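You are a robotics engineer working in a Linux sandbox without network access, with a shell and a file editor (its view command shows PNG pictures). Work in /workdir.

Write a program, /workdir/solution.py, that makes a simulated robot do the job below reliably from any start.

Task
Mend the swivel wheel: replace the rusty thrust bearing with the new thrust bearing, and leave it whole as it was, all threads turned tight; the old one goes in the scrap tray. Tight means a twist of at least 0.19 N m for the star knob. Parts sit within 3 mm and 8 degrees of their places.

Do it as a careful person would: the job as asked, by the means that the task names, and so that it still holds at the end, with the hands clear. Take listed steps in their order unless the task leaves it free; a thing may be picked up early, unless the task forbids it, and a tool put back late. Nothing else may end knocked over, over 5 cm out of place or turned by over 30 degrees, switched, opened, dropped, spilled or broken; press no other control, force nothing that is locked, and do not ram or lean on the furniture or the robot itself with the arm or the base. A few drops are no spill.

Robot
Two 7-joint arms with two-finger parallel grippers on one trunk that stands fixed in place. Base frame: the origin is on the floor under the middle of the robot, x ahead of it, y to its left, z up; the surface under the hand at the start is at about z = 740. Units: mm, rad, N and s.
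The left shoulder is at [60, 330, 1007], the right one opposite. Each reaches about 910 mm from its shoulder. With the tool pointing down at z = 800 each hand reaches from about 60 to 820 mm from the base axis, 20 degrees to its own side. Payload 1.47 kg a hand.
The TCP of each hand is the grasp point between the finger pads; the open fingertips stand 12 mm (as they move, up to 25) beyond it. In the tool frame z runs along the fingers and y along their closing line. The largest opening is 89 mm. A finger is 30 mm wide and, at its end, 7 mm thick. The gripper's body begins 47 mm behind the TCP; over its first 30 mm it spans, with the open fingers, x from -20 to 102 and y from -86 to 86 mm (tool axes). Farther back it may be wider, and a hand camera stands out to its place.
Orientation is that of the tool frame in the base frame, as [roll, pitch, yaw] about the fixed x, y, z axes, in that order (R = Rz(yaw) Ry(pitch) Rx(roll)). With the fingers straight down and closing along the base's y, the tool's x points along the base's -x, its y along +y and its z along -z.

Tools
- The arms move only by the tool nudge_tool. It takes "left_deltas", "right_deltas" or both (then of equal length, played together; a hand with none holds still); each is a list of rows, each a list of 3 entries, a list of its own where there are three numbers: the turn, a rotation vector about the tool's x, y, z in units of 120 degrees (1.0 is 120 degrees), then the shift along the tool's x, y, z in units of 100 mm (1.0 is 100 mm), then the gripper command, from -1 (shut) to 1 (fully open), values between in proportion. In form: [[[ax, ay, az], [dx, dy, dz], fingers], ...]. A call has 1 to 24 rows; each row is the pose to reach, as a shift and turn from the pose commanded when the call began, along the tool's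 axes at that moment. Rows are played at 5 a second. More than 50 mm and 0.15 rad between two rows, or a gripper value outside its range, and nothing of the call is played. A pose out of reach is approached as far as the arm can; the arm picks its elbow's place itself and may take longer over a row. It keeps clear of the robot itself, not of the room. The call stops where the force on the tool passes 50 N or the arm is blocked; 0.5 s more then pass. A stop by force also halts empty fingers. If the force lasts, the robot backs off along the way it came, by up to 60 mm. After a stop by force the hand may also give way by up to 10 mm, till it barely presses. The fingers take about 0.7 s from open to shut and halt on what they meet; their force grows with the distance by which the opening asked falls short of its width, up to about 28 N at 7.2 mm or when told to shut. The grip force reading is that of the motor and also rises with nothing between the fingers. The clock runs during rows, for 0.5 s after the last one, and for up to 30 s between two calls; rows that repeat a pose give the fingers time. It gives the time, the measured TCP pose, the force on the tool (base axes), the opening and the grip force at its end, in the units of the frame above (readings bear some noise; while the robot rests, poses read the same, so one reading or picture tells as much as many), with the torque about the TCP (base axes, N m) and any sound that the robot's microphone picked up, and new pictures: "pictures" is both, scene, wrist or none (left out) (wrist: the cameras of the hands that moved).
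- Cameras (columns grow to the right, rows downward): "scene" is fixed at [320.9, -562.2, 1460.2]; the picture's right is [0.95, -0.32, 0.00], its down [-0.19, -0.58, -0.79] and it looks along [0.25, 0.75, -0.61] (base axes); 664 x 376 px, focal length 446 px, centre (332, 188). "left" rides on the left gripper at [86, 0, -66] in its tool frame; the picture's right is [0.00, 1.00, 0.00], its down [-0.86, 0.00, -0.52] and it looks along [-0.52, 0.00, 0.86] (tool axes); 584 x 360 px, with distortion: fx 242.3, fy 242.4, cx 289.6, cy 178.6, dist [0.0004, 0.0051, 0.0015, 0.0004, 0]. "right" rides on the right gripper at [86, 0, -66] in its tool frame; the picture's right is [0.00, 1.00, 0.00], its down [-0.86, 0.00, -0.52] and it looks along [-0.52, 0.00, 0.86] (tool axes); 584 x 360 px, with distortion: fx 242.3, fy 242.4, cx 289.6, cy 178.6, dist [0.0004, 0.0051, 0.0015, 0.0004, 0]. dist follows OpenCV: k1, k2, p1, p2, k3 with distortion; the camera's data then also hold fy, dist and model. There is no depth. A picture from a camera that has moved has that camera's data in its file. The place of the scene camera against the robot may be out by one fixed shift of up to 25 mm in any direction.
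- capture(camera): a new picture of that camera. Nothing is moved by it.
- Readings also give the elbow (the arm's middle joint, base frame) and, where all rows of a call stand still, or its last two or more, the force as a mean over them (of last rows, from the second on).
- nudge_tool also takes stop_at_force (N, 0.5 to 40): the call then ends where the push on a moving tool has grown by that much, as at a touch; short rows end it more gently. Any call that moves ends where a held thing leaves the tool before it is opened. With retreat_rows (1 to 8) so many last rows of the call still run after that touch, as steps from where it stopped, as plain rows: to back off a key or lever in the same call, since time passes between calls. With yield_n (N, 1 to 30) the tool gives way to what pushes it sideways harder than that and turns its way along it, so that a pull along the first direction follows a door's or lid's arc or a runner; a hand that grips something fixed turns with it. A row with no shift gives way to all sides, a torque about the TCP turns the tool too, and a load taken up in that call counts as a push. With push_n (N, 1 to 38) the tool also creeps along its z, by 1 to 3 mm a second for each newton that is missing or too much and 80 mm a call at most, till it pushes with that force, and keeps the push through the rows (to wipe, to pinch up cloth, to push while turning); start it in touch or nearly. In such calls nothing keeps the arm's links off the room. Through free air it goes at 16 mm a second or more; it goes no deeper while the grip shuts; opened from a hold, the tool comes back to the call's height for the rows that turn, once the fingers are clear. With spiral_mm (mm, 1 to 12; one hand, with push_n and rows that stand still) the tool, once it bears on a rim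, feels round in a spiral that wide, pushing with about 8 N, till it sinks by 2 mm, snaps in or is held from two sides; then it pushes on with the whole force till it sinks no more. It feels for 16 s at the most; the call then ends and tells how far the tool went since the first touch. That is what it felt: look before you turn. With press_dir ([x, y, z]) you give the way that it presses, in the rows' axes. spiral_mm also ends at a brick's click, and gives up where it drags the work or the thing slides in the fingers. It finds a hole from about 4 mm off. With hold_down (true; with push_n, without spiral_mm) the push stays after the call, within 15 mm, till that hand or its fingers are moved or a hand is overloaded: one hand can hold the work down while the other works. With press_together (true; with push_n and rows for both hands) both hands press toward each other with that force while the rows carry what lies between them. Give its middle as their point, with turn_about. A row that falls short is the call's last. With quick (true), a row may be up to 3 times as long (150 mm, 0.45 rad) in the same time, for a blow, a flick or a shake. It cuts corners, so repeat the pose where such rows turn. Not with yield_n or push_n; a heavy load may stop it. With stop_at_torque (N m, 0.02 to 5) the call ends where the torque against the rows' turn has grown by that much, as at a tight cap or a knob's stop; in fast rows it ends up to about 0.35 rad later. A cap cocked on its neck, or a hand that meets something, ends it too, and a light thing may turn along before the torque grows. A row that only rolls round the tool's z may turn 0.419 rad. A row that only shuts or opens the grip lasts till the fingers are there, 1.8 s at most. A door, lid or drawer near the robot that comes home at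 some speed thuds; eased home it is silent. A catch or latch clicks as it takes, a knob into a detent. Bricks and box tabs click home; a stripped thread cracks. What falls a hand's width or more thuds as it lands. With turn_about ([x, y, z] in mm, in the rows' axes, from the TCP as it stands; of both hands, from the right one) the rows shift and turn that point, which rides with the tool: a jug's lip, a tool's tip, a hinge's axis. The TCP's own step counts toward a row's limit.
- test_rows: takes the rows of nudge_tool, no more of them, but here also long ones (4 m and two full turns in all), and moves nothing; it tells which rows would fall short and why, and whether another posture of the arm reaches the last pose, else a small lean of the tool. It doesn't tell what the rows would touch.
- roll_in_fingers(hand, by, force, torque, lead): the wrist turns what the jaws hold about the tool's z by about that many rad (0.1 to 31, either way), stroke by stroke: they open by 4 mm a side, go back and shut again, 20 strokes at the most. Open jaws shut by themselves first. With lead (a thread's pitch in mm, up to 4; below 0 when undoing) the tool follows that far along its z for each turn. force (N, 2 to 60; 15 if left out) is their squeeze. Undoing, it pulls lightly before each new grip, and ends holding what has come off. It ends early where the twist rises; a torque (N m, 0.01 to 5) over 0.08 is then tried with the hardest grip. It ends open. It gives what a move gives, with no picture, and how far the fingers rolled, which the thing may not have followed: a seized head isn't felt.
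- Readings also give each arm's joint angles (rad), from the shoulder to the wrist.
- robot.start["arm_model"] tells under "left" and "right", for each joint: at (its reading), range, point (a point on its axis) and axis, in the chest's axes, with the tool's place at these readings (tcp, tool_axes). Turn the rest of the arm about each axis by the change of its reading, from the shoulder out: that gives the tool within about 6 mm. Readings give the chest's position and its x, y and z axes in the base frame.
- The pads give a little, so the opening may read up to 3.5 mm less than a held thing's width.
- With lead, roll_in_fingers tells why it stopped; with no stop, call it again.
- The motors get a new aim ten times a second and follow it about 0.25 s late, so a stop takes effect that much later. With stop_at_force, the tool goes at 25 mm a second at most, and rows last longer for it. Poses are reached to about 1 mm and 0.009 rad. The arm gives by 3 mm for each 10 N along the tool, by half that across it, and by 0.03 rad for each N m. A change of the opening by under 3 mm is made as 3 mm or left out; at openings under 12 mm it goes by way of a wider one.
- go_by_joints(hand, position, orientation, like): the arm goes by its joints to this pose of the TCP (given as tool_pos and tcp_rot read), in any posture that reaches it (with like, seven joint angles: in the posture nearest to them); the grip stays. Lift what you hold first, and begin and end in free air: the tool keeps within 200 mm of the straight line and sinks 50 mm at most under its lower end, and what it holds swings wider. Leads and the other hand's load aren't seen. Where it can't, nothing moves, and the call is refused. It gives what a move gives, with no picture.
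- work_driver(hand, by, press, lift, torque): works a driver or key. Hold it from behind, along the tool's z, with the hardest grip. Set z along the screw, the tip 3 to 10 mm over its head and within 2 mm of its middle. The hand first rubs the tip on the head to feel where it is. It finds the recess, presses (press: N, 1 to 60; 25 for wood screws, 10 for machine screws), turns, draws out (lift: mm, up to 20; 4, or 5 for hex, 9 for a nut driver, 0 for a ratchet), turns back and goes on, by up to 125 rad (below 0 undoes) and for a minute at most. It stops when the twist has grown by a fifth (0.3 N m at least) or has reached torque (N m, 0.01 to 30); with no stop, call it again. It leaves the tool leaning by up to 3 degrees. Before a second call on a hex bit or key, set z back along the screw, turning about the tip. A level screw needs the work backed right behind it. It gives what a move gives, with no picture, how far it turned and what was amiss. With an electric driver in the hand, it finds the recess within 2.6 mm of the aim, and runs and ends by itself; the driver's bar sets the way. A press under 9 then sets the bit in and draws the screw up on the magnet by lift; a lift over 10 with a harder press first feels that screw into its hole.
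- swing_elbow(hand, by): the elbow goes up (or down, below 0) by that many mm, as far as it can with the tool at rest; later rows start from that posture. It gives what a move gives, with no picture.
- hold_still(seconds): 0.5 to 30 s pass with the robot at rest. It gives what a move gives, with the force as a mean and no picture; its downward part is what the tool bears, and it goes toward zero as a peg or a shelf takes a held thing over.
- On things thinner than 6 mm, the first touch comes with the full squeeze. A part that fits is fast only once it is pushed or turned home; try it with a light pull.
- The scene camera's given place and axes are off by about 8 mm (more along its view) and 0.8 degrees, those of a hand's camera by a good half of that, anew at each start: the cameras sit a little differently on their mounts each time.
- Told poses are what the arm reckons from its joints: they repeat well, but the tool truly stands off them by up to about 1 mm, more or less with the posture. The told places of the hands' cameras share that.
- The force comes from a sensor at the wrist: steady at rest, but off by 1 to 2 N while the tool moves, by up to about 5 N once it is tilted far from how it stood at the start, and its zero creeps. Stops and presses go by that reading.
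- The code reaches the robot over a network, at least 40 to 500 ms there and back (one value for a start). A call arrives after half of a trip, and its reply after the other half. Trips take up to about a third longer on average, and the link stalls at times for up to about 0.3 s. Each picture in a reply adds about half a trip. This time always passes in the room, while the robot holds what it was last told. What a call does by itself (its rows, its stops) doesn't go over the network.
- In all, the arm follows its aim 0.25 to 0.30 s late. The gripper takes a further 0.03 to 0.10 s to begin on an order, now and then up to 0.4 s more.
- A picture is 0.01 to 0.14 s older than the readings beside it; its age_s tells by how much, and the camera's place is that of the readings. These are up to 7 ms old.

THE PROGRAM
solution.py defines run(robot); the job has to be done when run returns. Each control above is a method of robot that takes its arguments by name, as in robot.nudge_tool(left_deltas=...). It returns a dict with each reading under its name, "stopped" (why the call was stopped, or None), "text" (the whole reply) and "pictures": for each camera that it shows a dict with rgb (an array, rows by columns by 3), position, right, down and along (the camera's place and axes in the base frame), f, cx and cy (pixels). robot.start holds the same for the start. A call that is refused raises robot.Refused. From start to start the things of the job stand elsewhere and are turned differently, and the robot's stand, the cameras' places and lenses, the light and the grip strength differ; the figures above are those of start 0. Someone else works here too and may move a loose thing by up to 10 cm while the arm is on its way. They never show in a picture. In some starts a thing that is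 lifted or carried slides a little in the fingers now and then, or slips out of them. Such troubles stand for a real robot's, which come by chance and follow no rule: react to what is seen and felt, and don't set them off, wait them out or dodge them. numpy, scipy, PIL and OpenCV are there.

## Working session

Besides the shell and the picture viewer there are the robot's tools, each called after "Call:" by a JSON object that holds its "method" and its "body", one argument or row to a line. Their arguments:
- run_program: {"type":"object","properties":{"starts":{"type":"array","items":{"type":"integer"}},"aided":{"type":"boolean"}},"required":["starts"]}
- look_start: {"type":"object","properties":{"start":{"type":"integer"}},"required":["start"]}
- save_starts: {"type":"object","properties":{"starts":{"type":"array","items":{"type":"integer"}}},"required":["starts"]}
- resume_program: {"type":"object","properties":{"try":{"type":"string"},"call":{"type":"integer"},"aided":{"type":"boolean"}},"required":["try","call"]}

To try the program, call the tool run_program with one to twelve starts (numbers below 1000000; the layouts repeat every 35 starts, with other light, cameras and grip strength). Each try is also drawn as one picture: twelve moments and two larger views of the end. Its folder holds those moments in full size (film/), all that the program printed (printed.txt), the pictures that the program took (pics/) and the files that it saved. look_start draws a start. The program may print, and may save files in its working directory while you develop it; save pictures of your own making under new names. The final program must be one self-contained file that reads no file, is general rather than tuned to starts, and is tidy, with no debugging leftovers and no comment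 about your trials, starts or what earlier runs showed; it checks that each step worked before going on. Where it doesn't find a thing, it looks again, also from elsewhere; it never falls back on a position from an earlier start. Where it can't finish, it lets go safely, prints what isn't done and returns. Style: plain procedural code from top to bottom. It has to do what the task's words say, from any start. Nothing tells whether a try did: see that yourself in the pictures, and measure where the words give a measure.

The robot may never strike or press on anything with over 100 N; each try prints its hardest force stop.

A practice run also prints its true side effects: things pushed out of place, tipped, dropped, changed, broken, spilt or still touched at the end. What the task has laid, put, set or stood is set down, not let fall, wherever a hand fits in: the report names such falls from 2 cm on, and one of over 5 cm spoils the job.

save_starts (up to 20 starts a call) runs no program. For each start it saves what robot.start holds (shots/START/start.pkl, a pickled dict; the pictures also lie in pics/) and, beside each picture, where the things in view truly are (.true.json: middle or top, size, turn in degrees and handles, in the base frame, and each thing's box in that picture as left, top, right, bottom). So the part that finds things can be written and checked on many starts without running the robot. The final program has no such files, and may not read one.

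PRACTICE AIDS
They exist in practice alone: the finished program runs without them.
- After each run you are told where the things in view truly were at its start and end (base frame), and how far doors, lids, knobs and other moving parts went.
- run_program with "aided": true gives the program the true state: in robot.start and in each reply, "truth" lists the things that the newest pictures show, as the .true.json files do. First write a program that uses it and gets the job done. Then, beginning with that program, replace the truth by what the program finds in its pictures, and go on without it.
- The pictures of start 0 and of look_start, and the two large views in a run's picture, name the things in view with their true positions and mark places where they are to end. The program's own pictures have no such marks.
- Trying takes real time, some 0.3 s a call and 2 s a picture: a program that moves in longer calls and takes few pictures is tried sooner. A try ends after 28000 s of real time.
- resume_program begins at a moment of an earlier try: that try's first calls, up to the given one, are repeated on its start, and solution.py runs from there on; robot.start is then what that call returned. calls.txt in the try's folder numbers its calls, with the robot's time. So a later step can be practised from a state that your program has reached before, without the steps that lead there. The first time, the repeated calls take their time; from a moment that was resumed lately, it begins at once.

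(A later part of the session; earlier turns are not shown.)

```bash
cd /workdir && sed -n 720,1300p main.py
```

```text
    name = job["held"]
    model, level = THINGS[name], pose_of([0, 0, 0, 0, present_stance()[4]])
    view = {**view, "camera": chained(level, job["mounts"][job["hand"]])}
    if name != "knob":
        view["free"] = np.ones_like(view["free"])
    hold = chained(level, job["hold"])
    middle = placed(model["middle"], hold)
    turned = [hold[0] @ spin for spin in (spins(model) if name == "knob" else [UNTURNED])]
    aside, tipped, fits = np.arange(-8, 8.1), np.arange(-0.9, 0.91, 0.1), [(0.25, hold)]
    for doubt, tilts, sideways, give, tip in ((0, [0], [0], 0.2, 0.002), (0.2, [0], aside, 2, 0.002), (0.28, tipped, aside, 2, 0.1)):
        poses = [centred(model, turn([0, 1, 0], tilt) @ way, middle) for tilt in tilts for way in turned]
        freedom = [give, 0.5, 3, 0.003, tip, 0.2 if name == "knob" else 0.01]
        pose, share = seek(view, model, poses, lattice(sideways, [0], np.arange(-14, 8.1 if knocked else 2.1)), freedom)
        fits.append((share - doubt * (0.3 if knocked else 1), pose))
    job["hold"] = chained(inverse(level), max(fits, key=lambda entry: entry[0])[1])


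def centred(model, rotation, middle):
    """The pose in the tool frame of a thing that the fingers have shut on."""
    across = model["corners"] @ rotation[1]
    origin = middle - rotation @ model["middle"]
    origin[1] = -(across.min() + across.max()) / 2
    return rotation, origin


def on_stem(name):
    offset = job["places"][name][1] - job["stack"][1]
    return np.linalg.norm(offset[:2]) < 5 and -5 < offset[2] < STEM_TOP + 5


def colour_share(view, model, pose):
    """How much of a thing's patch in the picture has its colour."""
    patch = view["free"] - masked(view, model["hulls"], pose)["free"]
    return (view["colours"][model["colour"]] * patch).sum() / max(patch.sum(), 1)


def note(name, pose):
    job["places"][name] = pose
    job["traces"][name] = placed(THINGS[name]["middle"], pose)


def accept(view, name, pose, share):
    """Note a thing's pose if both its outline and its colour are there."""
    colour = colour_share(view, THINGS[name], pose)
    if share < 0.35 or colour < 0.22 or share + colour < 0.92:
        return False
    note(name, pose)
    return True


def see_on_stem(view, name):
    """Find a part on the stem: on its seat, unless it fits clearly better higher up."""
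    model, (rotation, origin) = THINGS[name], job["stack"]
    if name != "knob":
        view = masked(view, [np.maximum(STEM_HULL, [-99, -99, SEATS[name] + model["corners"][:, 2].max()])], job["stack"])
    poses = [(spin @ rotation, origin + SEATS[name] * UP) for spin in spins(model)]
    seated = seek(view, model, poses, np.zeros((1, 3)), [0.8, 0.8, 0.3, 0.01, 0.01, 0.15])
    raised = seek(view, model, poses, lattice([0], [0], np.arange(0, STEM_TOP - SEATS[name] + 1)), [0.8, 0.8, 1.2, 0.01, 0.01, 0.15])
    return accept(view, name, *(raised if raised[1] > seated[1] + 0.15 else seated))


def see_loose(view, name):
    """Find a loose thing in the view: by its outline where it was last seen, else lying any way, anywhere."""
    model, view, fits = THINGS[name], uncluttered(view, name), []
    shifts, freedom = lattice(*[np.arange(-16, 16.1, 2)] * 2, [0]), [4, 4, 1.2, 0.005, 0.005, 0.15]
    if name in job["places"]:
        rotation, middle = job["places"][name][0], job["traces"][name]
        pose, share = seek(view, model, [resting(model, rotation, middle, level) for level in levels_at(name, middle)], shifts, freedom)
        if share > 0.55 and np.linalg.norm(placed(model["middle"], pose) - middle) < 8:
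            note(name, pose)
            return True
        fits.append((pose, share))
    for spot in sightings(view, name)[:3]:
        poses = [resting(model, spin @ turn_onto(np.array(down, float), -UP), spot, level)
                 for down in model["rests"] for spin in spins(model, down[2] in (-1, 1)) for level in levels_at(name, spot)]
        fits.append(seek(view, model, poses, shifts, freedom))
    return any(accept(view, name, *entry) for entry in sorted(fits, key=lambda entry: -entry[1]))


def see(view, name):
    over_stem = np.linalg.norm((job["traces"][name] - job["stack"][1])[:2]) < 30
    return over_stem and see_on_stem(view, name) or see_loose(view, name)


def surveys(name):
    """Views of the table from one side after another; till a thing was first seen, those of the start."""
    if name not in job["traces"]:
        yield from job["first views"]
    for offset in ((-160, 0), (0, 160), (0, -160), (100, 0), (-200, 250), (-200, -250), (120, 250), (120, -250)):
        view = look_at(placed(np.array([*offset, TABLE]), job["stack"]), 330)
        if view:
            yield view
    picture = job["robot"].capture(camera="scene")["pictures"]["scene"]
    yield make_view(picture, told_camera(picture))


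def find(name):
    """Look for a thing where it was last and on the stem, then all round, and go near to make sure."""
    job["places"].pop(name, None)
    nearest = 280 if name == "tray" else 180
    if name in job["traces"]:
        trace = job["traces"][name]
        from_stem = np.linalg.norm((trace - job["stack"][1])[:2])
        for at_stem in (True, False) if from_stem < 60 else (False, True):
            if not at_stem:
                view = look_at(np.r_[trace[:2], job["stack"][1][2] + TABLE + 15], nearest + 50)
                if view and see_loose(view, name):
                    return
            elif name in SEATS:
                view = look_at(job["stack"][1] + (SEATS[name] + 25) * UP)
                if view and see_on_stem(view, name):
                    return
    for far_view in surveys(name):
        for spot in sightings(far_view, name)[:2]:
            view = look_at(spot, nearest)
            if view and see_loose(view, name):
                return
    raise Mishap(f"the {name} isn't to be seen")


def guess_stack(views):
    """The likeliest place for a dark knob over a blue tube over a rusty ring."""
    places = lattice(np.arange(250, 900, 5), np.arange(-500, 500, 5), [ROUGH_TABLE_HEIGHT - TABLE])
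    votes = np.zeros(len(places))
    for view in views:
        facing = unit((view["camera"][1] - places) * [1, 1, 0])
        seen = [sample(blur(view["colours"][colour] * view["free"], 1.5),
                       project(view, places + radius * facing + height * UP).reshape(-1, 200, 2)).ravel()
                for colour, radius, height in (("dark", 0, 88), ("blue", 15, 26), ("rust", 19, 8))]
        votes += np.prod(np.array(seen) + 0.15, axis=0)
    return places[votes.argmax()]


def measure_stack(guess):
    """Fit the knob from three sides for the stem's place, and the bracket for the way it faces."""
    knob, line = THINGS["knob"], bearing_from_shoulder(job["hand"], guess)
    side = SIDES[job["hand"]]
    move(np.r_[guess + [-45 * np.cos(line), -45 * np.sin(line), 160], line + 0.5 * side, 0])
    shifts = lattice(*[np.arange(-24, 24.1, 3)] * 2, np.arange(-24, 24.1, 8))
    freedom = [5, 5, 5, 0.003, 0.003, 0.2]
    pose, share = seek(look(), knob, [(spin, guess + SEATS["knob"] * UP) for spin in spins(knob)], shifts, freedom)
    if share < 0.4:
        return False
    views = []
    for angle in (0.5, 0.5 + np.pi / 2, 0.5 + np.pi):
        move(np.r_[pose[1] + 58 * UP, line + angle * side, 0])
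        views.append(look())
        pose, share = fit([(view, knob) for view in views], pose, freedom)
    origin = pose[1] - SEATS["knob"] * UP
    views = [masked(masked(view, knob["hulls"], pose), THINGS["collar"]["hulls"], (UNTURNED, origin + SEATS["collar"] * UP))
             for view in views]
    bracket, seat = THINGS["bracket"], origin + SEATS["bracket"] * UP
    spin = max(spins(bracket), key=lambda spin: sum(likeness(view, bracket, (spin, seat), np.zeros((1, 3)))[0] for view in views))
    (rotation, _), bracket_share = fit([(view, bracket) for view in views], (spin, seat), [1, 1, 1, 0.003, 0.003, 0.2])
    if share < 0.45 or bracket_share < 0.3:
        return False
    job["stack"] = turn(UP, heading(rotation[:, 0])), origin
    for name in ("rusty bearing", "bracket", "collar", "knob"):
        note(name, pose if name == "knob" else (job["stack"][0], origin + SEATS[name] * UP))
    return True


def find_stack():
    pictures = job["robot"].start["pictures"]
    job["first views"] = [make_view(pictures[camera], told_camera(pictures[camera])) for camera in sorted(pictures)]
    views = list(job["first views"])
    for x, y in ((330, 60), (420, 250), (420, -80)):
        guess = guess_stack(views)
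        job["main"] = min(SIDES, key=lambda hand: np.linalg.norm(guess - job["shoulders"][hand]) + 10 * SIDES[hand])
        if not job["mounts"]:
            job["hand"] = next(hand for hand in SIDES if hand != job["main"])
        use(job["main"])
        if measure_stack(guess):
            return
        move(np.array([x, SIDES[job["hand"]] * y, 1120, 0.3 * SIDES[job["hand"]], 0]))
        views.append(look())
    raise Mishap("the swivel wheel isn't to be seen")


# ---------------------------------------------------------------- planning


def grip_lines(name):
    """The directions along which the fingers can shut on a thing, each with the points that they meet."""
    model, pose = THINGS[name], job["places"][name]
    corners = placed(model["corners"], pose)
    if name == "bracket":
        lines = [(pose[0][:, 1], corners), (pose[0][:, 0], placed(model["hulls"][0], pose))]
    elif abs(pose[0][2, 2]) < 0.95:
        lines = [(unit(np.cross(UP, pose[0][:, 2])), corners)]
    else:
        angles = heading(pose[0][:, 0]) + np.arange(5) * 2 * np.pi / 5 if name == "knob" else YAWS[:12]
        lines = [(turn(UP, angle)[:, 0], corners) for angle in angles]
    return [(sign * line, body) for line, body in lines for sign in (1, -1) if abs(line[2]) < 0.35]


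def upright_lean(hold):
    """The lean of the hand at which its load stands upright."""
    return np.arctan2(-hold[0][0, 2], -hold[0][2, 2])


def plan_pick(name, goal):
    """The best grip on a thing: hand, stance, width, and the thing's pose in the tool frame."""
    model, pose = THINGS[name], job["places"][name]
    heights, wide = height_map(6), height_map(16, skip=name)
    floor = placed(model["corners"], pose)[:, 2].min()
    lift_off = job["stack"][1][2] + STEM_TOP + 11 - floor if on_stem(name) else 45
    best = {}
    for number, (line, body) in enumerate(grip_lines(name)):
        across = unit(line * [1, 1, 0])
        width, yaw = np.ptp(body @ across), heading(across) - np.pi / 2
        middle = placed(model["middle"] * ([1, 0, 1] if len(body) < len(model["corners"]) else 1), pose)
        middle += across * ((body @ across).min() + width / 2 - middle @ across)
        straighten = turn_onto(line, across)
        gripped = straighten @ pose[0], middle + straighten @ (pose[1] - middle)
        points, reach = cloud(gripper_hulls(min(89, width + 18))), tip_reach(width)
        for lean, ahead in lattice(LEANS, np.arange(0, 13, 2), [0])[:, :2]:
            axes = pose_of([0, 0, 0, yaw, lean])[0]
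            tip = middle - 9 * UP + np.sign(lean) * ahead * np.cross(across, UP)
            hand_points = placed(points, (axes, tip - reach * axes[:, 2]))
            lift = max(0, 2 + rise(heights, hand_points), 2 + floor - tip[2] + 15 * abs(np.sin(lean)))
            stance = np.r_[tip - reach * axes[:, 2] + lift * UP, yaw, lean]
            sideways, _, depth = (tip + lift * UP - middle) @ axes
            bite = min(depth, 14 - abs(sideways), 7)
            if bite < 1.2 or (lean == 0 and ahead):
                continue
            hold = chained(inverse(pose_of(stance)), gripped)
            left_over = abs(upright_lean(hold) - np.clip(upright_lean(hold), min(LEANS), max(LEANS)))
            cost = -3 * bite + 5 * abs(lean) + 0.1 * ahead + 40 * left_over + 4 * (width < 35 and name == "bracket")
            cost += 3 * (rise(wide, hand_points + lift * UP) > 0)
            for hand in [job["main"]] if on_stem(name) else SIDES:
                total = cost + strain(hand, stance) + strain(hand, stance + RAISE * lift_off) + effort(hand, stance)
                key = hand, lean, number if name == "bracket" else 0
                if total < best.get(key, (np.inf,))[0]:
                    best[key] = total, hand, stance, width, hold
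    options = [option[1:] for option in sorted(best.values(), key=lambda option: option[0])]
    if not options:
        raise Mishap(f"there is no room to take the {name}")
    return next((option for option in options if goal == "table" or plan_put(option[0], name, *option[2:], goal)), options[0])


def free_spots(hand):
    """Places on the table with room all round, which both hands reach."""
    table = job["stack"][1][2] + TABLE
    spots = lattice(np.arange(300, 700, 10), np.arange(-220, 221, 20), [table])
    spots = spots[height_map(70)[cells(spots)] < table + 1]
    for taken in job["taken spots"]:
        spots = spots[np.linalg.norm(spots - taken, axis=1) > 70]
    spans = np.max([np.linalg.norm((spots - shoulder)[:, :2], axis=1) for shoulder in job["shoulders"].values()], axis=0)
    cost = np.linalg.norm(spots - job["stack"][1], axis=1) + 3 * np.maximum(0, spans - 680)
    return spots[np.argsort(cost)[:4]]


def plan_put(hand, name, width, hold, goal):
    """Where a load goes down: the spot, the stance at which it lands, the lowest one, and the one above."""
    model, upright = THINGS[name], upright_lean(hold)
    lean, yaws, tilts = np.clip(upright, min(LEANS) - 0.1, max(LEANS) + 0.1), YAWS, (0, 0.15, -0.15, 0.3, -0.3)
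    if goal != "table" and abs(lean - upright) > 0.01:
        return None
    if goal == "stem":
        if hand != job["main"] or (name == "knob" and abs(upright) > 0.12):
            return None
        spots, tilts = [job["stack"][1] + (STEM_TOP - 1 if name == "knob" else SEATS[name]) * UP], [0]
        if name == "knob":
            yaws = [bearing_from_shoulder(hand, spots[0]) - 0.8]
        if name == "bracket":
            yaws = [heading(job["stack"][0][:, 0]) - heading((pose_of([0, 0, 0, 0, lean])[0] @ hold[0])[:, 0])]
    else:
        spots = [job["places"]["tray"][1] + 4 * UP] if goal == "tray" else free_spots(hand)
    heights, wide = height_map(6, skip=name), height_map(16, skip=name)
    points, load = cloud(gripper_hulls(width + 14)), placed(cloud(model["hulls"]), hold)
    anchor = hold[1] if goal == "stem" else placed(model["middle"], hold)
    options = []
    for (rank, yaw, tilt) in lattice(range(len(spots)), yaws, tilts):
        spot, axes = spots[int(rank)], pose_of([0, 0, 0, yaw, lean + tilt])[0]
        landing = np.r_[spot - axes @ anchor, yaw, lean + tilt]
        landing[2] = spot[2] - (placed(model["corners"], hold) @ axes[2]).min()
        hand_points = placed(points, pose_of(landing))
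        hand_lift = rise(heights, hand_points) + 1 + tip_reach(width) - tip_reach(width + 14)
        hover = landing + RAISE * max(14 if goal == "stem" else 45, 11 + rise(heights, placed(load, pose_of(landing))))
        cost = strain(hand, landing) + strain(hand, hover) + effort(hand, landing) + 2 * rank + 40 * abs(tilt)
        cost += max(0, hand_lift) + 3 * (rise(wide, hand_points) > max(0, hand_lift))
        if hand_lift < 16 and cost < np.inf:
            options.append((cost, spot, landing, landing + RAISE * max(-6, hand_lift), hover))
    return min(options, key=lambda option: option[0])[1:] if options else None


# ---------------------------------------------------------------- the work


def take_hold(name, hold):
    job["held"], job["hold"] = name, hold
    job["openings"][job["hand"]] = 0
    del job["places"][name]


def let_go():
    name, job["held"] = job["held"], None
    if name:
        note(name, chained(tool_pose(), job["hold"]))
    set_opening(min(89, max(44, float(reading("grip_width")) + 14)))


def confirm(name):
    """See the thing from where the hand is, or else go and find it."""
    if not see(look(), name):
        find(name)


def pick(name, goal):
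    for _ in range(6):
        hand, stance, width, hold = plan_pick(name, goal)
        use(hand)
        job["openings"][hand] = min(89, width + 18)
        travel(stance + 45 * RAISE)
        confirm(name)
        if reached(name, goal):
            return
        hand, stance, width, hold = plan_pick(name, goal)
        if hand == job["hand"] and is_near(stance + 45 * RAISE):
            break
    else:
        raise Mishap(f"the {name} doesn't stay in one place")
    job["openings"][hand] = min(89, width + 18)
    move(stance + 40 * RAISE)
    if move(stance, step=4, touch=7):
        raise Mishap(f"the fingers met something on the way to the {name}")
    hold = chained(inverse(tool_pose()), chained(pose_of(stance), hold))
    set_opening(0)
    if abs(reading("grip_width") - width) > 6 or reading("grip_width") < 19:
        raise Mishap(f"the fingers missed the {name}")
    take_hold(name, hold)
    if not lift_clear():
        move(stance, step=3, touch=10)
        let_go()
        raise Mishap(f"the {name} sticks")
    look()


def reach_for_knob():
    """Bring the open fingers round the knob on the stem."""
    use(job["main"])
    job["openings"][job["hand"]] = 64
    start, height = present_stance(), job["places"]["knob"][1][2] + 35
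    yaw = start[3] if is_near(np.r_[job["stack"][1][:2], start[2:]]) else bearing_from_shoulder(job["hand"], job["stack"][1]) + np.pi
    stance = np.r_[job["stack"][1][:2], height, yaw, 0]
    travel(stance + 24 * RAISE)
    if move(stance, step=4, touch=7):
        raise Mishap("the fingers met something on the way to the knob")


def roll_knob(direction, torque):
    """Turn the knob stroke by stroke till the wrist tells why it can go no further."""
    for _ in range(6):
        move(np.r_[job["stack"][1][:2], present_stance()[2:4], 0])
        stopped = order("roll_in_fingers", hand=job["hand"], by=31 * direction, force=25, torque=torque,
                        lead=THREAD_PITCH * direction)
        if stopped:
            return stopped
    return "it turns on and on"


def unscrew():
    reach_for_knob()
    hold = chained(inverse(tool_pose()), job["places"]["knob"])
    stopped = roll_knob(-1, 0.8)
    if "come off" not in stopped:
        raise Mishap(f"the knob didn't come off: {stopped}")
    take_hold("knob", hold)
    if not lift_clear(10):
        let_go()
        raise Mishap("the knob is still on its thread")
    look()


def start_thread(unloaded):
    """Give the knob most of a turn under a light push, and tell by a light pull whether it has caught."""
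    about = (job["hold"][1] * [1, 1, 0]).tolist()
    axis = tool_pose()[0].T @ -UP
    play([(axis * angle, (0, 0, 0)) for angle in np.linspace(0, 2.2, 18)[1:]], push_n=5, turn_about=about)
    play([(axis * angle, (0, 0, 0)) for angle in np.linspace(0, 2.2, 18)[1:]], push_n=5, turn_about=about)
    for _ in range(6):
        play([((0, 0, 0), (0, 0, -1.0))] * 3)
        if reading("contact_force")[2] < unloaded - 2.5:
            play([((0, 0, 0), (0, 0, 0.8))])
            return True
    return False


def slip_over_stem(name, landing, lowest):
    """Lead a ring or tube over the stem's tip and shoulder, feeling for the hole where it catches."""
    top = landing + RAISE * (STEM_TOP - SEATS[name])
    move(top + 8 * RAISE)
    move(top + 3 * RAISE)
    if move(top - 9 * RAISE, step=1.5, touch=3) or move(top - 21 * RAISE, step=1.5, touch=10):
        stand_still(push_n=6, spiral_mm=4, press_dir=(-UP @ tool_pose()[0]).tolist())
        lowest = np.r_[present_stance()[:2], lowest[2:]]
    if top[2] - 6 > present_stance()[2] > lowest[2]:
        move(lowest, step=2, touch=8)
    return present_stance()[2] < max(landing[2], lowest[2]) + 6


def lower(name, goal, landing, lowest, hover):
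    """Take the load down from above its place, and tell whether it can be let go there."""
    if goal == "stem" and name != "knob":
        return slip_over_stem(name, landing, lowest)
    unloaded = reading("contact_force")[2]
    move(hover - 5 * RAISE)
    move(np.maximum(landing + 8 * RAISE, lowest), step=5, touch=4)
    touched = move(lowest, step=1.5, touch=3)
    landed = present_stance()[2] < max(landing[2], lowest[2]) + 6
    return landed and (goal != "stem" or touched and start_thread(unloaded))


def put(name, goal):
    """Set the load down at its goal or, where that can't be done from this grip, on the table."""
    nudges = [(0, 0), (0, 0), (1.5, 1.5), (-1.5, -1.5)] if name == "knob" else [(0, 0), (0, 0)]
    for _ in range(14):
        width = float(reading("grip_width"))
        if goal != "table" and not (nudges and plan_put(job["hand"], name, width, job["hold"], goal)):
            goal = "table"
        plan = plan_put(job["hand"], name, width, job["hold"], goal)
        if not plan:
            break
        travel(plan[3])
        view = look()
        if goal == "tray" and not see_loose(view, "tray"):
            find("tray")
        plan = plan_put(job["hand"], name, width, job["hold"], goal)
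        if not plan or not is_near(np.r_[plan[3][:2], present_stance()[2], plan[3][3:]]):
            continue
        spot, stances = plan[0], np.array(plan[1:])
        if goal == "stem":
            stances[:, :2] += nudges.pop(0)
        if lower(name, goal, *stances):
            let_go()
            lift_clear(24 if name == "knob" and goal == "stem" else 45)
            if goal == "tray":
                confirm("tray")
            confirm(name)
            return
        if goal == "table":
            job["taken spots"].append(spot)
        if not lift_clear(5):
            let_go()
            raise Mishap(f"the {name} sticks")
        look(knocked=True)
    raise Mishap(f"there is nowhere to put the {name}")


def reached(name, goal):
    if name not in job["places"]:
        return False
    rotation, origin = job["places"][name]
    height = origin[2] - job["stack"][1][2]
    if goal == "stem":
        askew = name == "bracket" and abs(wrap(heading(rotation[:, 0]) - heading(job["stack"][0][:, 0]))) > 0.08
        return on_stem(name) and not askew and (name == "knob" or height < SEATS[name] + 2.5)
    if in_tray(job["traces"][name]):
        return goal == "tray"
    return goal == "table" and rotation[2, 2] > 0.97 and height < BOARD + 4


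def back_off():
    """After a mishap: open an empty hand, and draw straight up."""
    try:
        if not job["held"]:
            let_go()
        lift_clear(20)
    except Mishap as mishap:
        print(mishap)


def transfer(name, goal):
    """Bring a part to the table, the tray or the stem, whatever befalls it on the way."""
    unsure = False
    for _ in range(14):
        try:
            if not job["held"]:
                if unsure or name not in job["places"]:
                    find(name)
                if reached(name, goal):
                    return
                if name == "knob" and on_stem(name):
                    unscrew()
                else:
                    pick(name, goal)
            if job["held"]:
                put(name, goal)
            unsure = False
        except Mishap as mishap:
            print(f"Trying again: {mishap}.")
            back_off()
            unsure = True
    if not reached(name, goal):
        raise Mishap(f"the {name} couldn't be brought to the {goal}")


def feels_tight():
    """Grip the knob and twist on in small steps, till the wrist reads the torque that is wanted."""
    move(np.r_[job["stack"][1][:2], present_stance()[2], bearing_from_shoulder(job["hand"], job["stack"][1]) + np.pi, 0])
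    unloaded = reading("wrist_torque")[2]
    set_opening(0)
    twist = 0.0
    for _ in range(12):
        play([((0, 0, 0.02), (0, 0, 0))] * 3)
        twist = reading("wrist_torque")[2] - unloaded
        if twist > TIGHT:
            break
    set_opening(64)
    return twist > TIGHT


def tighten():
    for _ in range(4):
        try:
            transfer("knob", "stem")
            reach_for_knob()
            roll_knob(1, TIGHT)
            tight = feels_tight()
            lift_clear(24)
            confirm("knob")
            if tight and on_stem("knob") and job["places"]["knob"][1][2] < job["stack"][1][2] + SEATS["knob"] + 2.5:
                return
        except Mishap as mishap:
            print(f"Trying again: {mishap}.")
            back_off()
    raise Mishap("the knob isn't tight on its seat")


def withdraw():
    """Set down whatever is still held, and take the hand out of the way."""
    try:
        if job["held"]:
            travel(np.r_[free_spots(job["hand"])[0] + 90 * UP, present_stance()[3:]])
            move(present_stance() - 90 * RAISE, step=2, touch=4)
            let_go()
            lift_clear()
        if job["stack"]:
            travel(rest_stance(job["hand"]))
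    except Mishap as mishap:
        print(f"The hand isn't clear: {mishap}.")


def run(robot):
    start = robot.start
    chest = np.array(start["chest axes"]).T, np.array(start["chest position"])
    job.clear()
    job.update({"robot": robot, "now": start, "hand": "left", "held": None, "stack": None, "places": {}, "traces": {},
                "mounts": {}, "taken spots": [], "missed stances": [], "openings": {hand: 89 for hand in SIDES},
                "shoulders": {hand: placed(np.array(start["arm_model"][hand]["point"][0]), chest) for hand in SIDES}})
    steps = [("knob", "table"), ("collar", "table"), ("bracket", "table"), ("rusty bearing", "tray"),
             ("new bearing", "stem"), ("bracket", "stem"), ("collar", "stem"), ("knob", "stem")]
    try:
        find_stack()
        find("tray")
        find("new bearing")
        while steps:
            transfer(*steps[0])
            steps.pop(0)
        tighten()
        print("The new bearing is in, the knob is tight, and the rusty bearing is in the tray.")
    except Mishap as mishap:
        print(f"Stopped: {mishap}. Not done:", *(f"{name} to the {goal}," for name, goal in steps), "tightening the knob.")
    withdraw()
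```

```bash
cd /workdir && cat dbg.py && cat inj.py && cat sm.sh && cat main.py dbg.py inj.py > solution.py && python -c "import solution" && cp main.py main_v5.py
```

```text
# ======== debug tail
import pickle as _pk, copy as _cp, time as _tm, traceback as _tb
np.set_printoptions(precision=1, suppress=True, linewidth=220)
_D = {"n": 0, "truth": {}, "rec": [], "f": None, "depth": 0, "pic": None}
_NAMES = {"rusty bearing": "rusty thrust bearing", "new bearing": "new thrust bearing", "collar": "height collar",
          "bracket": "swivel bracket", "knob": "star knob", "tray": "scrap tray"}


def _log(*a):
    if _D["f"]:
        print(f"{_D['n']:3d} {job['now']['time']:6.1f}", "  " * _D["depth"] + " ".join(str(x) for x in a), file=_D["f"], flush=True)


def _st(s):
    return f"[{s[0]:.1f} {s[1]:.1f} {s[2]:.1f} y{np.degrees(s[3]):.0f} l{s[4]:.2f}]"


def _centre(name, pose):
    c = placed(THINGS[name]["corners"], pose)
    return (c.min(0) + c.max(0)) / 2


def _err(name, pose):
    t = _D["truth"].get(_NAMES[name])
    tilt = np.degrees(np.arccos(np.clip(pose[0][2, 2], -1, 1)))
    s = f"at {_centre(name, pose)} tilt {tilt:.0f}"
    return s + (f" ERR {_centre(name, pose) - t['centre']} ttilt {t.get('tilt')}" if t else "")


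class _Proxy:
    def __init__(self, robot):
        self._r, self.start, self.Refused = robot, robot.start, robot.Refused

    def __getattr__(self, control):
        def call(**k):
            try:
                r = getattr(self._r, control)(**k)
            except self._r.Refused as e:
                _log("REFUSED", control, e)
                raise
            _D["n"] += 1
            if r.get("truth"):
                _D["truth"] = {t["name"]: t for t in r["truth"]}
            if r.get("pictures"):
                _D["pic"] = (_D["n"], list(r["pictures"])[0])
            if "time" in r:
                job["now"] = r
                o = {a: b for a, b in k.items() if not a.endswith("deltas")}
                n = len(k.get("left_deltas") or k.get("right_deltas") or [])
                _log(".", job["hand"][0], "" if control == "nudge_tool" else control, n, o or "", _st(present_stance()), "w", reading("grip_width"),
                     "F", reading("contact_force"), "q", reading("joint angles")[:6], f"Tz {reading('wrist_torque')[2]:.2f}", ("STOP " + r["stopped"]) if r["stopped"] else "",
                     ("SOUND " + str(r["sound"])) if r.get("sound") else "")
                extra = [l for l in r["text"].split("\n") if not l.startswith(("left_", "right_", "chest", "time"))]
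                if any(w in r["text"] for w in ("thud", "click", "crack", "short")) or control == "roll_in_fingers":
                    _log("  TEXT", " | ".join(extra)[:400])
            return r
        return call


def _state():
    s = {k: _cp.deepcopy(v) for k, v in job.items() if k not in ("robot", "now") and not k.startswith("first")}
    s["now"] = {k: v for k, v in job["now"].items() if k not in ("pictures", "text", "arm_model")}
    return s


def _wrap(fname, before=None, after=None, record=False):
    inner = globals()[fname]

    def outer(*a, **k):
        if record:
            _D["rec"].append({"f": fname, "args": [x for x in a if isinstance(x, (str, bool))], "job": _state(), "pic": _D["pic"], "truth": _D["truth"]})
        if before:
            _log(fname, before(*a, **k))
        _D["depth"] += bool(before)
        t0 = _tm.process_time()
        try:
            r = inner(*a, **k)
        except Mishap as e:
            _log("!!", fname, e)
            raise
        finally:
            _D["depth"] -= bool(before)
        if after:
            _log("=", fname, after(r, *a, **k), f"({_tm.process_time() - t0:.1f}s)")
        return r
    globals()[fname] = outer


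def _colour(view, name, pose):
    return colour_share(view, THINGS[name], pose)


_seek = seek


def seek(*a, **k):
    r = _seek(*a, **k)
    _D.setdefault("shares", []).append(round(r[1], 2))
    return r


def _shares():
    return _D.pop("shares", [])


_wrap("accept", after=lambda r, v, n, p, s: f"{n} {r} share {s:.2f} col {_colour(v, n, p):.2f} {'' if r else _err(n, p)}")
_wrap("note", after=lambda r, n, p: f"{n} {_err(n, p)} {_shares()[-4:]}")
_wrap("measure_hold", record=True, after=lambda r, v, k: f"{job['held']} {_shares()} mid {placed(THINGS[job['held']]['middle'], job['hold'])} up {upright_lean(job['hold']):.2f} "
      + _err(job["held"], chained(tool_pose(), job["hold"])))
_wrap("see_loose", record=True)
_wrap("see_on_stem", record=True)
_wrap("calibrate", before=lambda: job["hand"], after=lambda r: job["mounts"][job["hand"]][1])
_wrap("measure_stack", before=lambda g: g, after=lambda r, g: (r, _shares(), job["stack"] and (job["stack"][1], round(np.degrees(heading(job["stack"][0][:, 0])), 1), _err("knob", job["places"]["knob"]))))
_wrap("plan_pick", after=lambda r, n, g: f"{n} {r[0]} {_st(r[1])} w {r[2]:.1f}")
for _f in ("find", "transfer", "pick", "put"):
    _wrap(_f, before=lambda *a: a)
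for _f in ("unscrew", "tighten", "withdraw", "back_off", "let_go"):
    _wrap(_f, before=lambda *a: "")
for _f in ("start_thread", "feels_tight"):
    _wrap(_f, before=lambda *a: "", after=lambda r, *a: r)
_run = run


def run(robot):
    _D.update(n=0, rec=[], f=open("log.txt", "w"), depth=0, truth={t["name"]: t for t in robot.start.get("truth") or []})
    try:
        _run(_Proxy(robot))
    except Exception:
        _log(_tb.format_exc())
        raise
    finally:
        _pk.dump(_D["rec"], open("rec.pkl", "wb"))
        _D["f"].close()


# ======== drop injection (practice only)
import random as _rnd
_P = 0.07
_getattr = _Proxy.__getattr__


def _inject(self, control):
    inner = _getattr(self, control)

    def call(**k):
        key = job["hand"] + "_deltas"
        rows = k.get(key)
        if control == "nudge_tool" and job["held"] and "push_n" not in k and np.abs(rows[-1][1]).max() > 0.15 and _D["drops"] < 3 and _D["rng"].random() < _P:
            _D["drops"] += 1
            cut = _D["rng"].randrange(len(rows))
            wide = float(np.clip((reading("grip_width") + 7) / 44.5 - 1, -1, 1))
            rows = rows[:cut] + [[r[0], r[1], wide] for r in (rows[cut:] + [rows[-1]] * 3)[:3]]
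            _log("INJECTED DROP", job["held"], cut)
            inner(**{key: rows[:24]})
            r = dict(inner(**{key: [[[0, 0, 0], [0, 0, 0], -1]]}))
            r["stopped"] = "the held thing left"
            return r
        return inner(**k)
    return call


_Proxy.__getattr__ = _inject
_run0 = run


def run(robot):
    _D.update(drops=0, rng=_rnd.Random(int(robot.start["pictures"]["scene"]["rgb"].sum())))
    _run0(robot)
# summary of a run's log: bash sm.sh RUNDIR
grep -v ' \. ' $1/log.txt | grep -v 'let_go\|plan_pick [a-z ]* \(left\|right\)\|fingers rolled' | sed -E 's/ +/ /g; s/\([0-9.]+s\)//; s/np.float64//; s/measure_hold/H/; s/accept/A/; s/ bearing//; s/at \[[^]]*\] //' | cut -c1-${2:-150}
```

Call:
{"method": "run_program", "body": {
  "starts": [23,45,47,44,48,53],
  "aided": true
}}

```text
start 23: the program ran to its end; ended at 714 s after 307 calls; force stops 0; side effects: none; picture: runs/017_start23/film.png
truly, at the start (base frame, mm): new thrust bearing middle [497.0, -70.0, 758.0], turned -39.0 degrees; swivel bracket middle [575.0, -35.0, 898.0], turned -90.0 degrees; height collar middle [575.0, -50.0, 925.0], turned -90.0 degrees; star knob middle [575.0, -50.0, 945.0], turned -90.0 degrees; rusty thrust bearing middle [575.0, -50.0, 871.0], turned -90.0 degrees; scrap top [575.0, -275.0, 756.0], turned -90.0 degrees; swivel wheel fork middle [575.0, -82.0, 848.0], turned -90.0 degrees
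truly, at the end (base frame, mm): new thrust bearing middle [575.0, -50.0, 871.0], turned -43.0 degrees; swivel bracket middle [574.0, -35.0, 898.0], turned -90.0 degrees; height collar middle [575.0, -50.0, 925.0], turned -104.0 degrees; star knob middle [754.0, 91.0, 765.0], turned -155.0 degrees; rusty thrust bearing middle [577.0, -277.0, 762.0], turned -90.0 degrees; scrap top [575.0, -275.0, 756.0], turned -90.0 degrees
Trying again: the knob slipped out of the fingers.
Trying again: there is no room to take the knob.
Trying again: the arm doesn't reach that far.
Trying again: there is no room to take the knob.
Trying again: there is no room to take the knob.
Trying again: there is no room to take the knob.
Trying again: there is no room to take the knob.
Trying again: there is no room to take the knob.
Trying again: there is no room to take the knob.
Trying again: there is no room to take the knob.
Trying again: there is no room to take the knob.
Trying again: there is no room to take the knob.
Trying again: there is no room to take the knob.
Trying again: there is no room to take the knob.
Trying again: there is no room to take the knob.
Trying again: there is no room to take the knob.
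Trying again: there is no room to take the knob.
Trying again: there is no room to take the knob.
Stopped: the knob couldn't be brought to the stem. Not done: knob to the stem, tightening the knob.

start 45: the program ran to its end; ended at 1346 s after 701 calls; force stops 0; side effects: ca worn was dropped, not set down; picture: runs/017_start45/film.png
truly, at the start (base frame, mm): new thrust bearing middle [571.0, 19.0, 758.0], turned 95.0 degrees; swivel bracket middle [575.0, -35.0, 898.0], turned -90.0 degrees; height collar middle [575.0, -50.0, 925.0], turned -90.0 degrees; star knob middle [575.0, -50.0, 945.0], turned -90.0 degrees; rusty thrust bearing middle [575.0, -50.0, 871.0], turned -90.0 degrees; scrap top [575.0, -275.0, 756.0], turned -90.0 degrees; swivel wheel fork middle [575.0, -82.0, 848.0], turned -90.0 degrees; scrap tray middle [575.0, -275.0, 766.0], turned -90.0 degrees
truly, at the end (base frame, mm): new thrust bearing middle [571.0, 19.0, 758.0], turned 95.0 degrees; swivel bracket middle [386.0, 61.0, 761.0], turned -105.0 degrees; height collar middle [391.0, -140.0, 746.0], turned -89.0 degrees; star knob middle [390.0, -39.0, 753.0], turned -117.0 degrees; rusty thrust bearing middle [578.0, -90.0, 871.0], turned -23.0 degrees; scrap top [575.0, -275.0, 756.0], turned -90.0 degrees
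Trying again: the bracket slipped out of the fingers.
Trying again: the rusty bearing slipped out of the fingers.
Trying again: the rusty bearing isn't to be seen.
Trying again: the rusty bearing isn't to be seen.
Trying again: the rusty bearing isn't to be seen.
Trying again: the rusty bearing isn't to be seen.
Trying again: the rusty bearing isn't to be seen.
Trying again: the rusty bearing isn't to be seen.
Trying again: the rusty bearing isn't to be seen.
Trying again: the rusty bearing isn't to be seen.
Trying again: the rusty bearing isn't to be seen.
Trying again: the rusty bearing isn't to be seen.
Trying again: the rusty bearing isn't to be seen.
Trying again: the rusty bearing isn't to be seen.
Trying again: the rusty bearing isn't to be seen.
Stopped: the rusty bearing couldn't be brought to the tray. Not done: rusty bearing to the tray, new bearing to the stem, bracket to the stem, collar to the stem, knob to the stem, tightening the knob.

start 47: the program ran to its end; ended at 736 s after 224 calls; force stops 0; side effects: none; picture: runs/017_start47/film.png
truly, at the start (base frame, mm): new thrust bearing middle [553.0, 285.0, 758.0], turned -109.0 degrees; swivel bracket middle [625.0, 165.0, 898.0], turned -90.0 degrees; height collar middle [625.0, 150.0, 925.0], turned -90.0 degrees; star knob middle [625.0, 150.0, 945.0], turned -90.0 degrees; rusty thrust bearing middle [625.0, 150.0, 871.0], turned -90.0 degrees; scrap top [625.0, -75.0, 756.0], turned -90.0 degrees
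truly, at the end (base frame, mm): new thrust bearing middle [625.0, 150.0, 871.0], turned -105.0 degrees; swivel bracket middle [625.0, 164.0, 898.0], turned -90.0 degrees; height collar middle [625.0, 150.0, 925.0], turned -102.0 degrees; star knob middle [625.0, 150.0, 945.0], turned 155.0 degrees; rusty thrust bearing middle [623.0, -77.0, 762.0], turned -104.0 degrees; scrap top [625.0, -75.0, 756.0], turned -90.0 degrees
The new bearing is in, the knob is tight, and the rusty bearing is in the tray.

start 44: the program ran to its end; ended at 497 s after 190 calls; force stops 0; side effects: ca worn was dropped, not set down; picture: runs/017_start44/film.png
truly, at the start (base frame, mm): new thrust bearing middle [693.0, 37.0, 758.0], turned 28.0 degrees; swivel bracket middle [675.0, -35.0, 898.0], turned -90.0 degrees; height collar middle [675.0, -50.0, 925.0], turned -90.0 degrees; star knob middle [675.0, -50.0, 945.0], turned -90.0 degrees; rusty thrust bearing middle [675.0, -50.0, 871.0], turned -90.0 degrees; scrap top [675.0, -275.0, 756.0], turned -90.0 degrees
truly, at the end (base frame, mm): new thrust bearing middle [693.0, 37.0, 758.0], turned 28.0 degrees; swivel bracket middle [489.0, 60.0, 761.0], turned -90.0 degrees; height collar middle [490.0, -141.0, 746.0], turned -91.0 degrees; star knob middle [490.0, -40.0, 753.0], turned 68.0 degrees; rusty thrust bearing middle [669.0, -177.0, 758.0], turned -143.0 degrees; scrap top [675.0, -277.0, 756.0], turned -90.0 degrees
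Trying again: the collar slipped out of the fingers.
Trying again: the bracket slipped out of the fingers.
Trying again: the bracket isn't to be seen.
Trying again: the arm doesn't reach that far.
the arm doesn't reach that far
Trying again: the arm doesn't reach that far.
the arm doesn't reach that far
Trying again: the arm doesn't reach that far.
the arm doesn't reach that far
Trying again: the rusty bearing slipped out of the fingers.
Trying again: there is no room to take the rusty bearing.
Trying again: there is no room to take the rusty bearing.
Trying again: there is no room to take the rusty bearing.
Trying again: there is no room to take the rusty bearing.
Trying again: there is no room to take the rusty bearing.
Trying again: there is no room to take the rusty bearing.
Trying again: there is no room to take the rusty bearing.
Trying again: there is no room to take the rusty bearing.
Trying again: there is no room to take the rusty bearing.
Trying again: there is no room to take the rusty bearing.
Stopped: the rusty bearing couldn't be brought to the tray. Not done: rusty bearing to the tray, new bearing to the stem, bracket to the stem, collar to the stem, knob to the stem, tightening the knob.

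start 48: the program ran to its end; ended at 3908 s after 1708 calls; force stops 0; side effects: ca bearing on the floor; picture: runs/017_start48/film.png
truly, at the start (base frame, mm): new thrust bearing middle [500.0, -62.0, 758.0], turned -32.0 degrees; swivel bracket middle [575.0, 15.0, 898.0], turned -90.0 degrees; height collar middle [575.0, 0.0, 925.0], turned -90.0 degrees; star knob middle [575.0, 0.0, 945.0], turned -90.0 degrees; rusty thrust bearing middle [575.0, 0.0, 871.0], turned -90.0 degrees; scrap top [575.0, -225.0, 756.0], turned -90.0 degrees; swivel wheel fork middle [575.0, -32.0, 848.0], turned -90.0 degrees
truly, at the end (base frame, mm): swivel bracket middle [390.0, -100.0, 761.0], turned -90.0 degrees; height collar middle [390.0, 100.0, 746.0], turned -91.0 degrees; star knob middle [377.0, 0.0, 753.0], turned 83.0 degrees; rusty thrust bearing middle [581.0, -224.0, 762.0], turned 135.0 degrees; scrap top [575.0, -225.0, 756.0], turned -90.0 degrees
Trying again: the new bearing slipped out of the fingers.
Trying again: the arm doesn't reach that far.
Trying again: the new bearing isn't to be seen.
Trying again: the new bearing isn't to be seen.
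Trying again: there is no room to take the new bearing.
Trying again: the new bearing isn't to be seen.
Trying again: there is no room to take the new bearing.
Trying again: the new bearing doesn't stay in one place.
Trying again: the new bearing doesn't stay in one place.
Trying again: the arm doesn't reach that far.
Trying again: there is no room to take the new bearing.
Trying again: the arm doesn't reach that far.
Trying again: the new bearing isn't to be seen.
Trying again: the new bearing isn't to be seen.
Stopped: the new bearing couldn't be brought to the stem. Not done: new bearing to the stem, bracket to the stem, collar to the stem, knob to the stem, tightening the knob.
The hand isn't clear: the arm doesn't reach that far.

start 53: the program ran to its end; ended at 437 s after 150 calls; force stops 0; side effects: ca worn was dropped, not set down; picture: runs/017_start53/film.png
truly, at the start (base frame, mm): new thrust bearing middle [502.0, -12.0, 758.0], turned 142.0 degrees; swivel bracket middle [575.0, 15.0, 898.0], turned -90.0 degrees; height collar middle [575.0, 0.0, 925.0], turned -90.0 degrees; star knob middle [575.0, 0.0, 945.0], turned -90.0 degrees; rusty thrust bearing middle [575.0, 0.0, 871.0], turned -90.0 degrees; scrap top [575.0, -225.0, 756.0], turned -90.0 degrees; swivel wheel fork middle [575.0, -32.0, 848.0], turned -90.0 degrees; swivel wheel kit board middle [615.0, 0.0, 800.0], turned -90.0 degrees
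truly, at the end (base frame, mm): new thrust bearing middle [502.0, -12.0, 758.0], turned 142.0 degrees; swivel bracket middle [389.0, -100.0, 761.0], turned -90.0 degrees; height collar middle [388.0, 155.0, 746.0], turned 100.0 degrees; star knob middle [390.0, 0.0, 753.0], turned 59.0 degrees; rusty thrust bearing middle [573.0, -125.0, 758.0], turned 179.0 degrees; scrap top [575.0, -225.0, 756.0], turned -90.0 degrees
Trying again: the collar slipped out of the fingers.
Trying again: the rusty bearing slipped out of the fingers.
Trying again: there is no room to take the rusty bearing.
Trying again: there is no room to take the rusty bearing.
Trying again: there is no room to take the rusty bearing.
Trying again: there is no room to take the rusty bearing.
Trying again: there is no room to take the rusty bearing.
Trying again: there is no room to take the rusty bearing.
Trying again: there is no room to take the rusty bearing.
Trying again: there is no room to take the rusty bearing.
Trying again: there is no room to take the rusty bearing.
Trying again: there is no room to take the rusty bearing.
Trying again: there is no room to take the rusty bearing.
Trying again: there is no room to take the rusty bearing.
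Trying again: there is no room to take the rusty bearing.
Stopped: the rusty bearing couldn't be brought to the tray. Not done: rusty bearing to the tray, new bearing to the stem, bracket to the stem, collar to the stem, knob to the stem, tightening the knob.
```

```bash
cd /workdir && for s in 23 44 53; do echo "=== $s"; grep -n "INJECTED" -B3 -A3 runs/017_start$s/log.txt | cut -c1-220 | head -40; done
```

```text
=== 23
54- 35  232.8     . r  1 {'pictures': 'wrist'} [573.4 -49.2 999.2 y389 l-0.00] w 45.2 F [ 0.  -0.1 -0.6] q [ 0.   0.5  0.6  1.4 -0.3  1.3] Tz 0.00  
55- 35  232.8     = measure_hold knob [0.62, 0.77, 0.78] mid [ 0.4 -1.1 22.3] up 0.00 at [572.6 -50.8 970.7] tilt 0 ERR [-2.4 -1.8 -0.3] ttilt 1 (0.8s)
56- 35  232.8   put ('knob', 'table')
57: 35  232.8     INJECTED DROP knob 0
58- 36  235.4     . r  3  [542.0 -48.1 995.6 y384 l-0.00] w 52.1 F [0.1 0.  0.2] q [-0.   0.3  0.7  1.6 -0.2  1.3] Tz -0.01  
59- 36  235.4       TEXT right joints allow a turn about the tool's z of: [6.109, -0.175] | heard: thud
60- 37  236.8     . r  1  [542.1 -48.0 995.7 y384 l-0.01] w 0.0 F [ 0.3 -0.3  0. ] q [-0.   0.3  0.6  1.6 -0.2  1.3] Tz -0.01  
=== 44
86- 52  272.3     . r  1 {'pictures': 'wrist'} [496.4 -141.3 816.8 y345 l0.15] w 28.9 F [0.1 0.3 0.2] q [-0.   0.2  0.4  2.3 -0.4  0.5] Tz 0.01  
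87- 52  272.3     = measure_hold collar [0.67, 0.66, 0.7] mid [ 9.8 -0.1 22.6] up 0.15 at [ 490.2 -139.7  793. ] tilt 0 ERR [0.2 0.3 2. ] ttilt 0 (0.1s)
88- 53  273.7     . r  1  [496.8 -141.1 811.4 y345 l0.15] w 28.9 F [-0.1  0.7  0.2] q [ 0.   0.2  0.4  2.3 -0.4  0.5] Tz 0.01  
89: 53  273.7     INJECTED DROP collar 5
90- 54  275.8     . r  8  [495.6 -142.6 779.2 y345 l0.15] w 36.3 F [-0.2  0.2  0.3] q [ 0.   0.3  0.4  2.3 -0.5  0.5] Tz 0.02  
91- 55  277.0     . r  1  [495.9 -142.3 778.9 y345 l0.15] w 0.0 F [-0.1  0.2  0.2] q [ 0.   0.3  0.4  2.3 -0.5  0.5] Tz 0.02  
92- 55  277.0     !! put the collar slipped out of the fingers
--
117- 69  298.5     . r  1 {'pictures': 'wrist'} [671.6 -35.4 994.8 y361 l0.15] w 59.2 F [ 0.1  0.1 -2.5] q [ 0.2  0.7  0.5  1.1 -0.4  1.3] Tz 0.00  
118- 69  298.5     = measure_hold bracket [0.7, 0.75, 0.75] mid [-1.6 -0.  13.6] up 0.15 at [674.8 -35.1 977.6] tilt 0 ERR [0.8 0.9 1.6] ttilt 0 (0.2s)
119- 69  298.5   put ('bracket', 'table')
120: 69  298.5     INJECTED DROP bracket 0
121- 70  300.3     . r  3  [634.0 -16.0 995.9 y361 l0.15] w 66.2 F [-0.2  0.3  0.3] q [ 0.2  0.6  0.5  1.2 -0.4  1.3] Tz 0.01  
122- 71  301.7     . r  1  [633.9 -16.0 995.7 y361 l0.15] w 0.0 F [-0.1  0.3  0.2] q [ 0.2  0.6  0.5  1.2 -0.4  1.3] Tz 0.02  
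123- 71  301.7     !! put the bracket slipped out of the fingers
--
236-142  422.4       TEXT right hand out of reach, approached as far as the arm can: row 2 (row 2: the arm is stretched; short by 3.0 mm and 0.0 rad) | right joints allow a turn about the tool's z of: [4.538, -1.745]
237-142  422.4   put ('rusty bearing', 'tray')
238-143  423.9     . r  3  [668.5 -162.7 966.4 y290 l0.53] w 38.9 F [-0.3  0.1 -0.6] q [ 0.6  0.6 -0.2  1.3 -0.4  1.3] Tz 0.04  
239:143  423.9     INJECTED DROP rusty bearing 1
240-144  425.4     . r  4  [673.0 -237.6 895.0 y307 l0.48] w 45.9 F [ 0.2  0.3 -0.1] q [ 0.4  0.5 -0.2  1.7 -0.5  0.8] Tz 0.00  
241-144  425.4       TEXT right joints allow a turn about the tool's z of: [5.585, -1.571] | heard: thud
242-145  426.7     . r  1  [672.7 -237.9 894.5 y307 l0.48] w 0.0 F [0.1 0.3 0. ] q [ 0.4  0.5 -0.2  1.7 -0.5  0.8] Tz 0.01  
=== 53
88- 55  279.6     . r  1 {'pictures': 'wrist'} [388.7 100.4 813.4 y360 l0.00] w 30.1 F [ 0.2 -0.2  0.2] q [ 0.3  0.5  0.6  1.9 -0.4  0.8] Tz 0.01  
89- 55  279.6     = measure_hold collar [0.6, 0.62, 0.61] mid [-0.3 -0.1 21.6] up 0.00 at [389.1 100.4 791.8] tilt 0 ERR [0.1 0.4 0.8] ttilt 1 (0.1s)
90- 56  281.1     . r  1  [389.5 100.2 808.0 y360 l-0.00] w 30.1 F [0.1 0.  0.4] q [ 0.4  0.5  0.6  1.9 -0.4  0.8] Tz 0.00  
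91: 56  281.1     INJECTED DROP collar 0
92- 57  282.4     . r  3  [390.0 99.5 794.6 y360 l-0.01] w 36.7 F [0.1 0.2 0.5] q [ 0.4  0.6  0.6  1.9 -0.4  0.8] Tz 0.01  
93- 58  283.6     . r  1  [390.0 99.5 794.8 y360 l-0.01] w 0.0 F [0.1 0.2 0.4] q [ 0.4  0.6  0.6  1.9 -0.4  0.8] Tz 0.01  
94- 58  283.6     !! put the collar slipped out of the fingers
--
150- 89  338.7   put ('rusty bearing', 'tray')
151- 90  340.8     . r  5  [571.5 -43.7 986.7 y317 l0.60] w 38.3 F [ 0.   0.5 -0.1] q [ 0.3  0.4  0.5  1.7 -0.8  1.3] Tz -0.02  
152- 91  343.2     . r  9  [575.9 -136.9 975.7 y261 l0.60] w 38.3 F [0.3 0.6 0.2] q [ 0.3  0.6  0.3  1.2 -0.6  1.8] Tz -0.03  
153: 91  343.2     INJECTED DROP rusty bearing 0
154- 92  344.5     . r  3  [575.2 -152.5 958.0 y252 l0.60] w 44.8 F [-0.1  0.5  0.6] q [ 0.3  0.7  0.3  1.2 -0.6  1.8] Tz 0.01  
155- 92  344.5       TEXT right joints allow a turn about the tool's z of: [3.84, -2.618] | heard: thud
156- 93  346.3     . r  1  [575.4 -152.3 958.3 y252 l0.60] w 0.0 F [0.1 0.8 0.6] q [ 0.3  0.7  0.3  1.2 -0.6  1.8] Tz 0.00  
```

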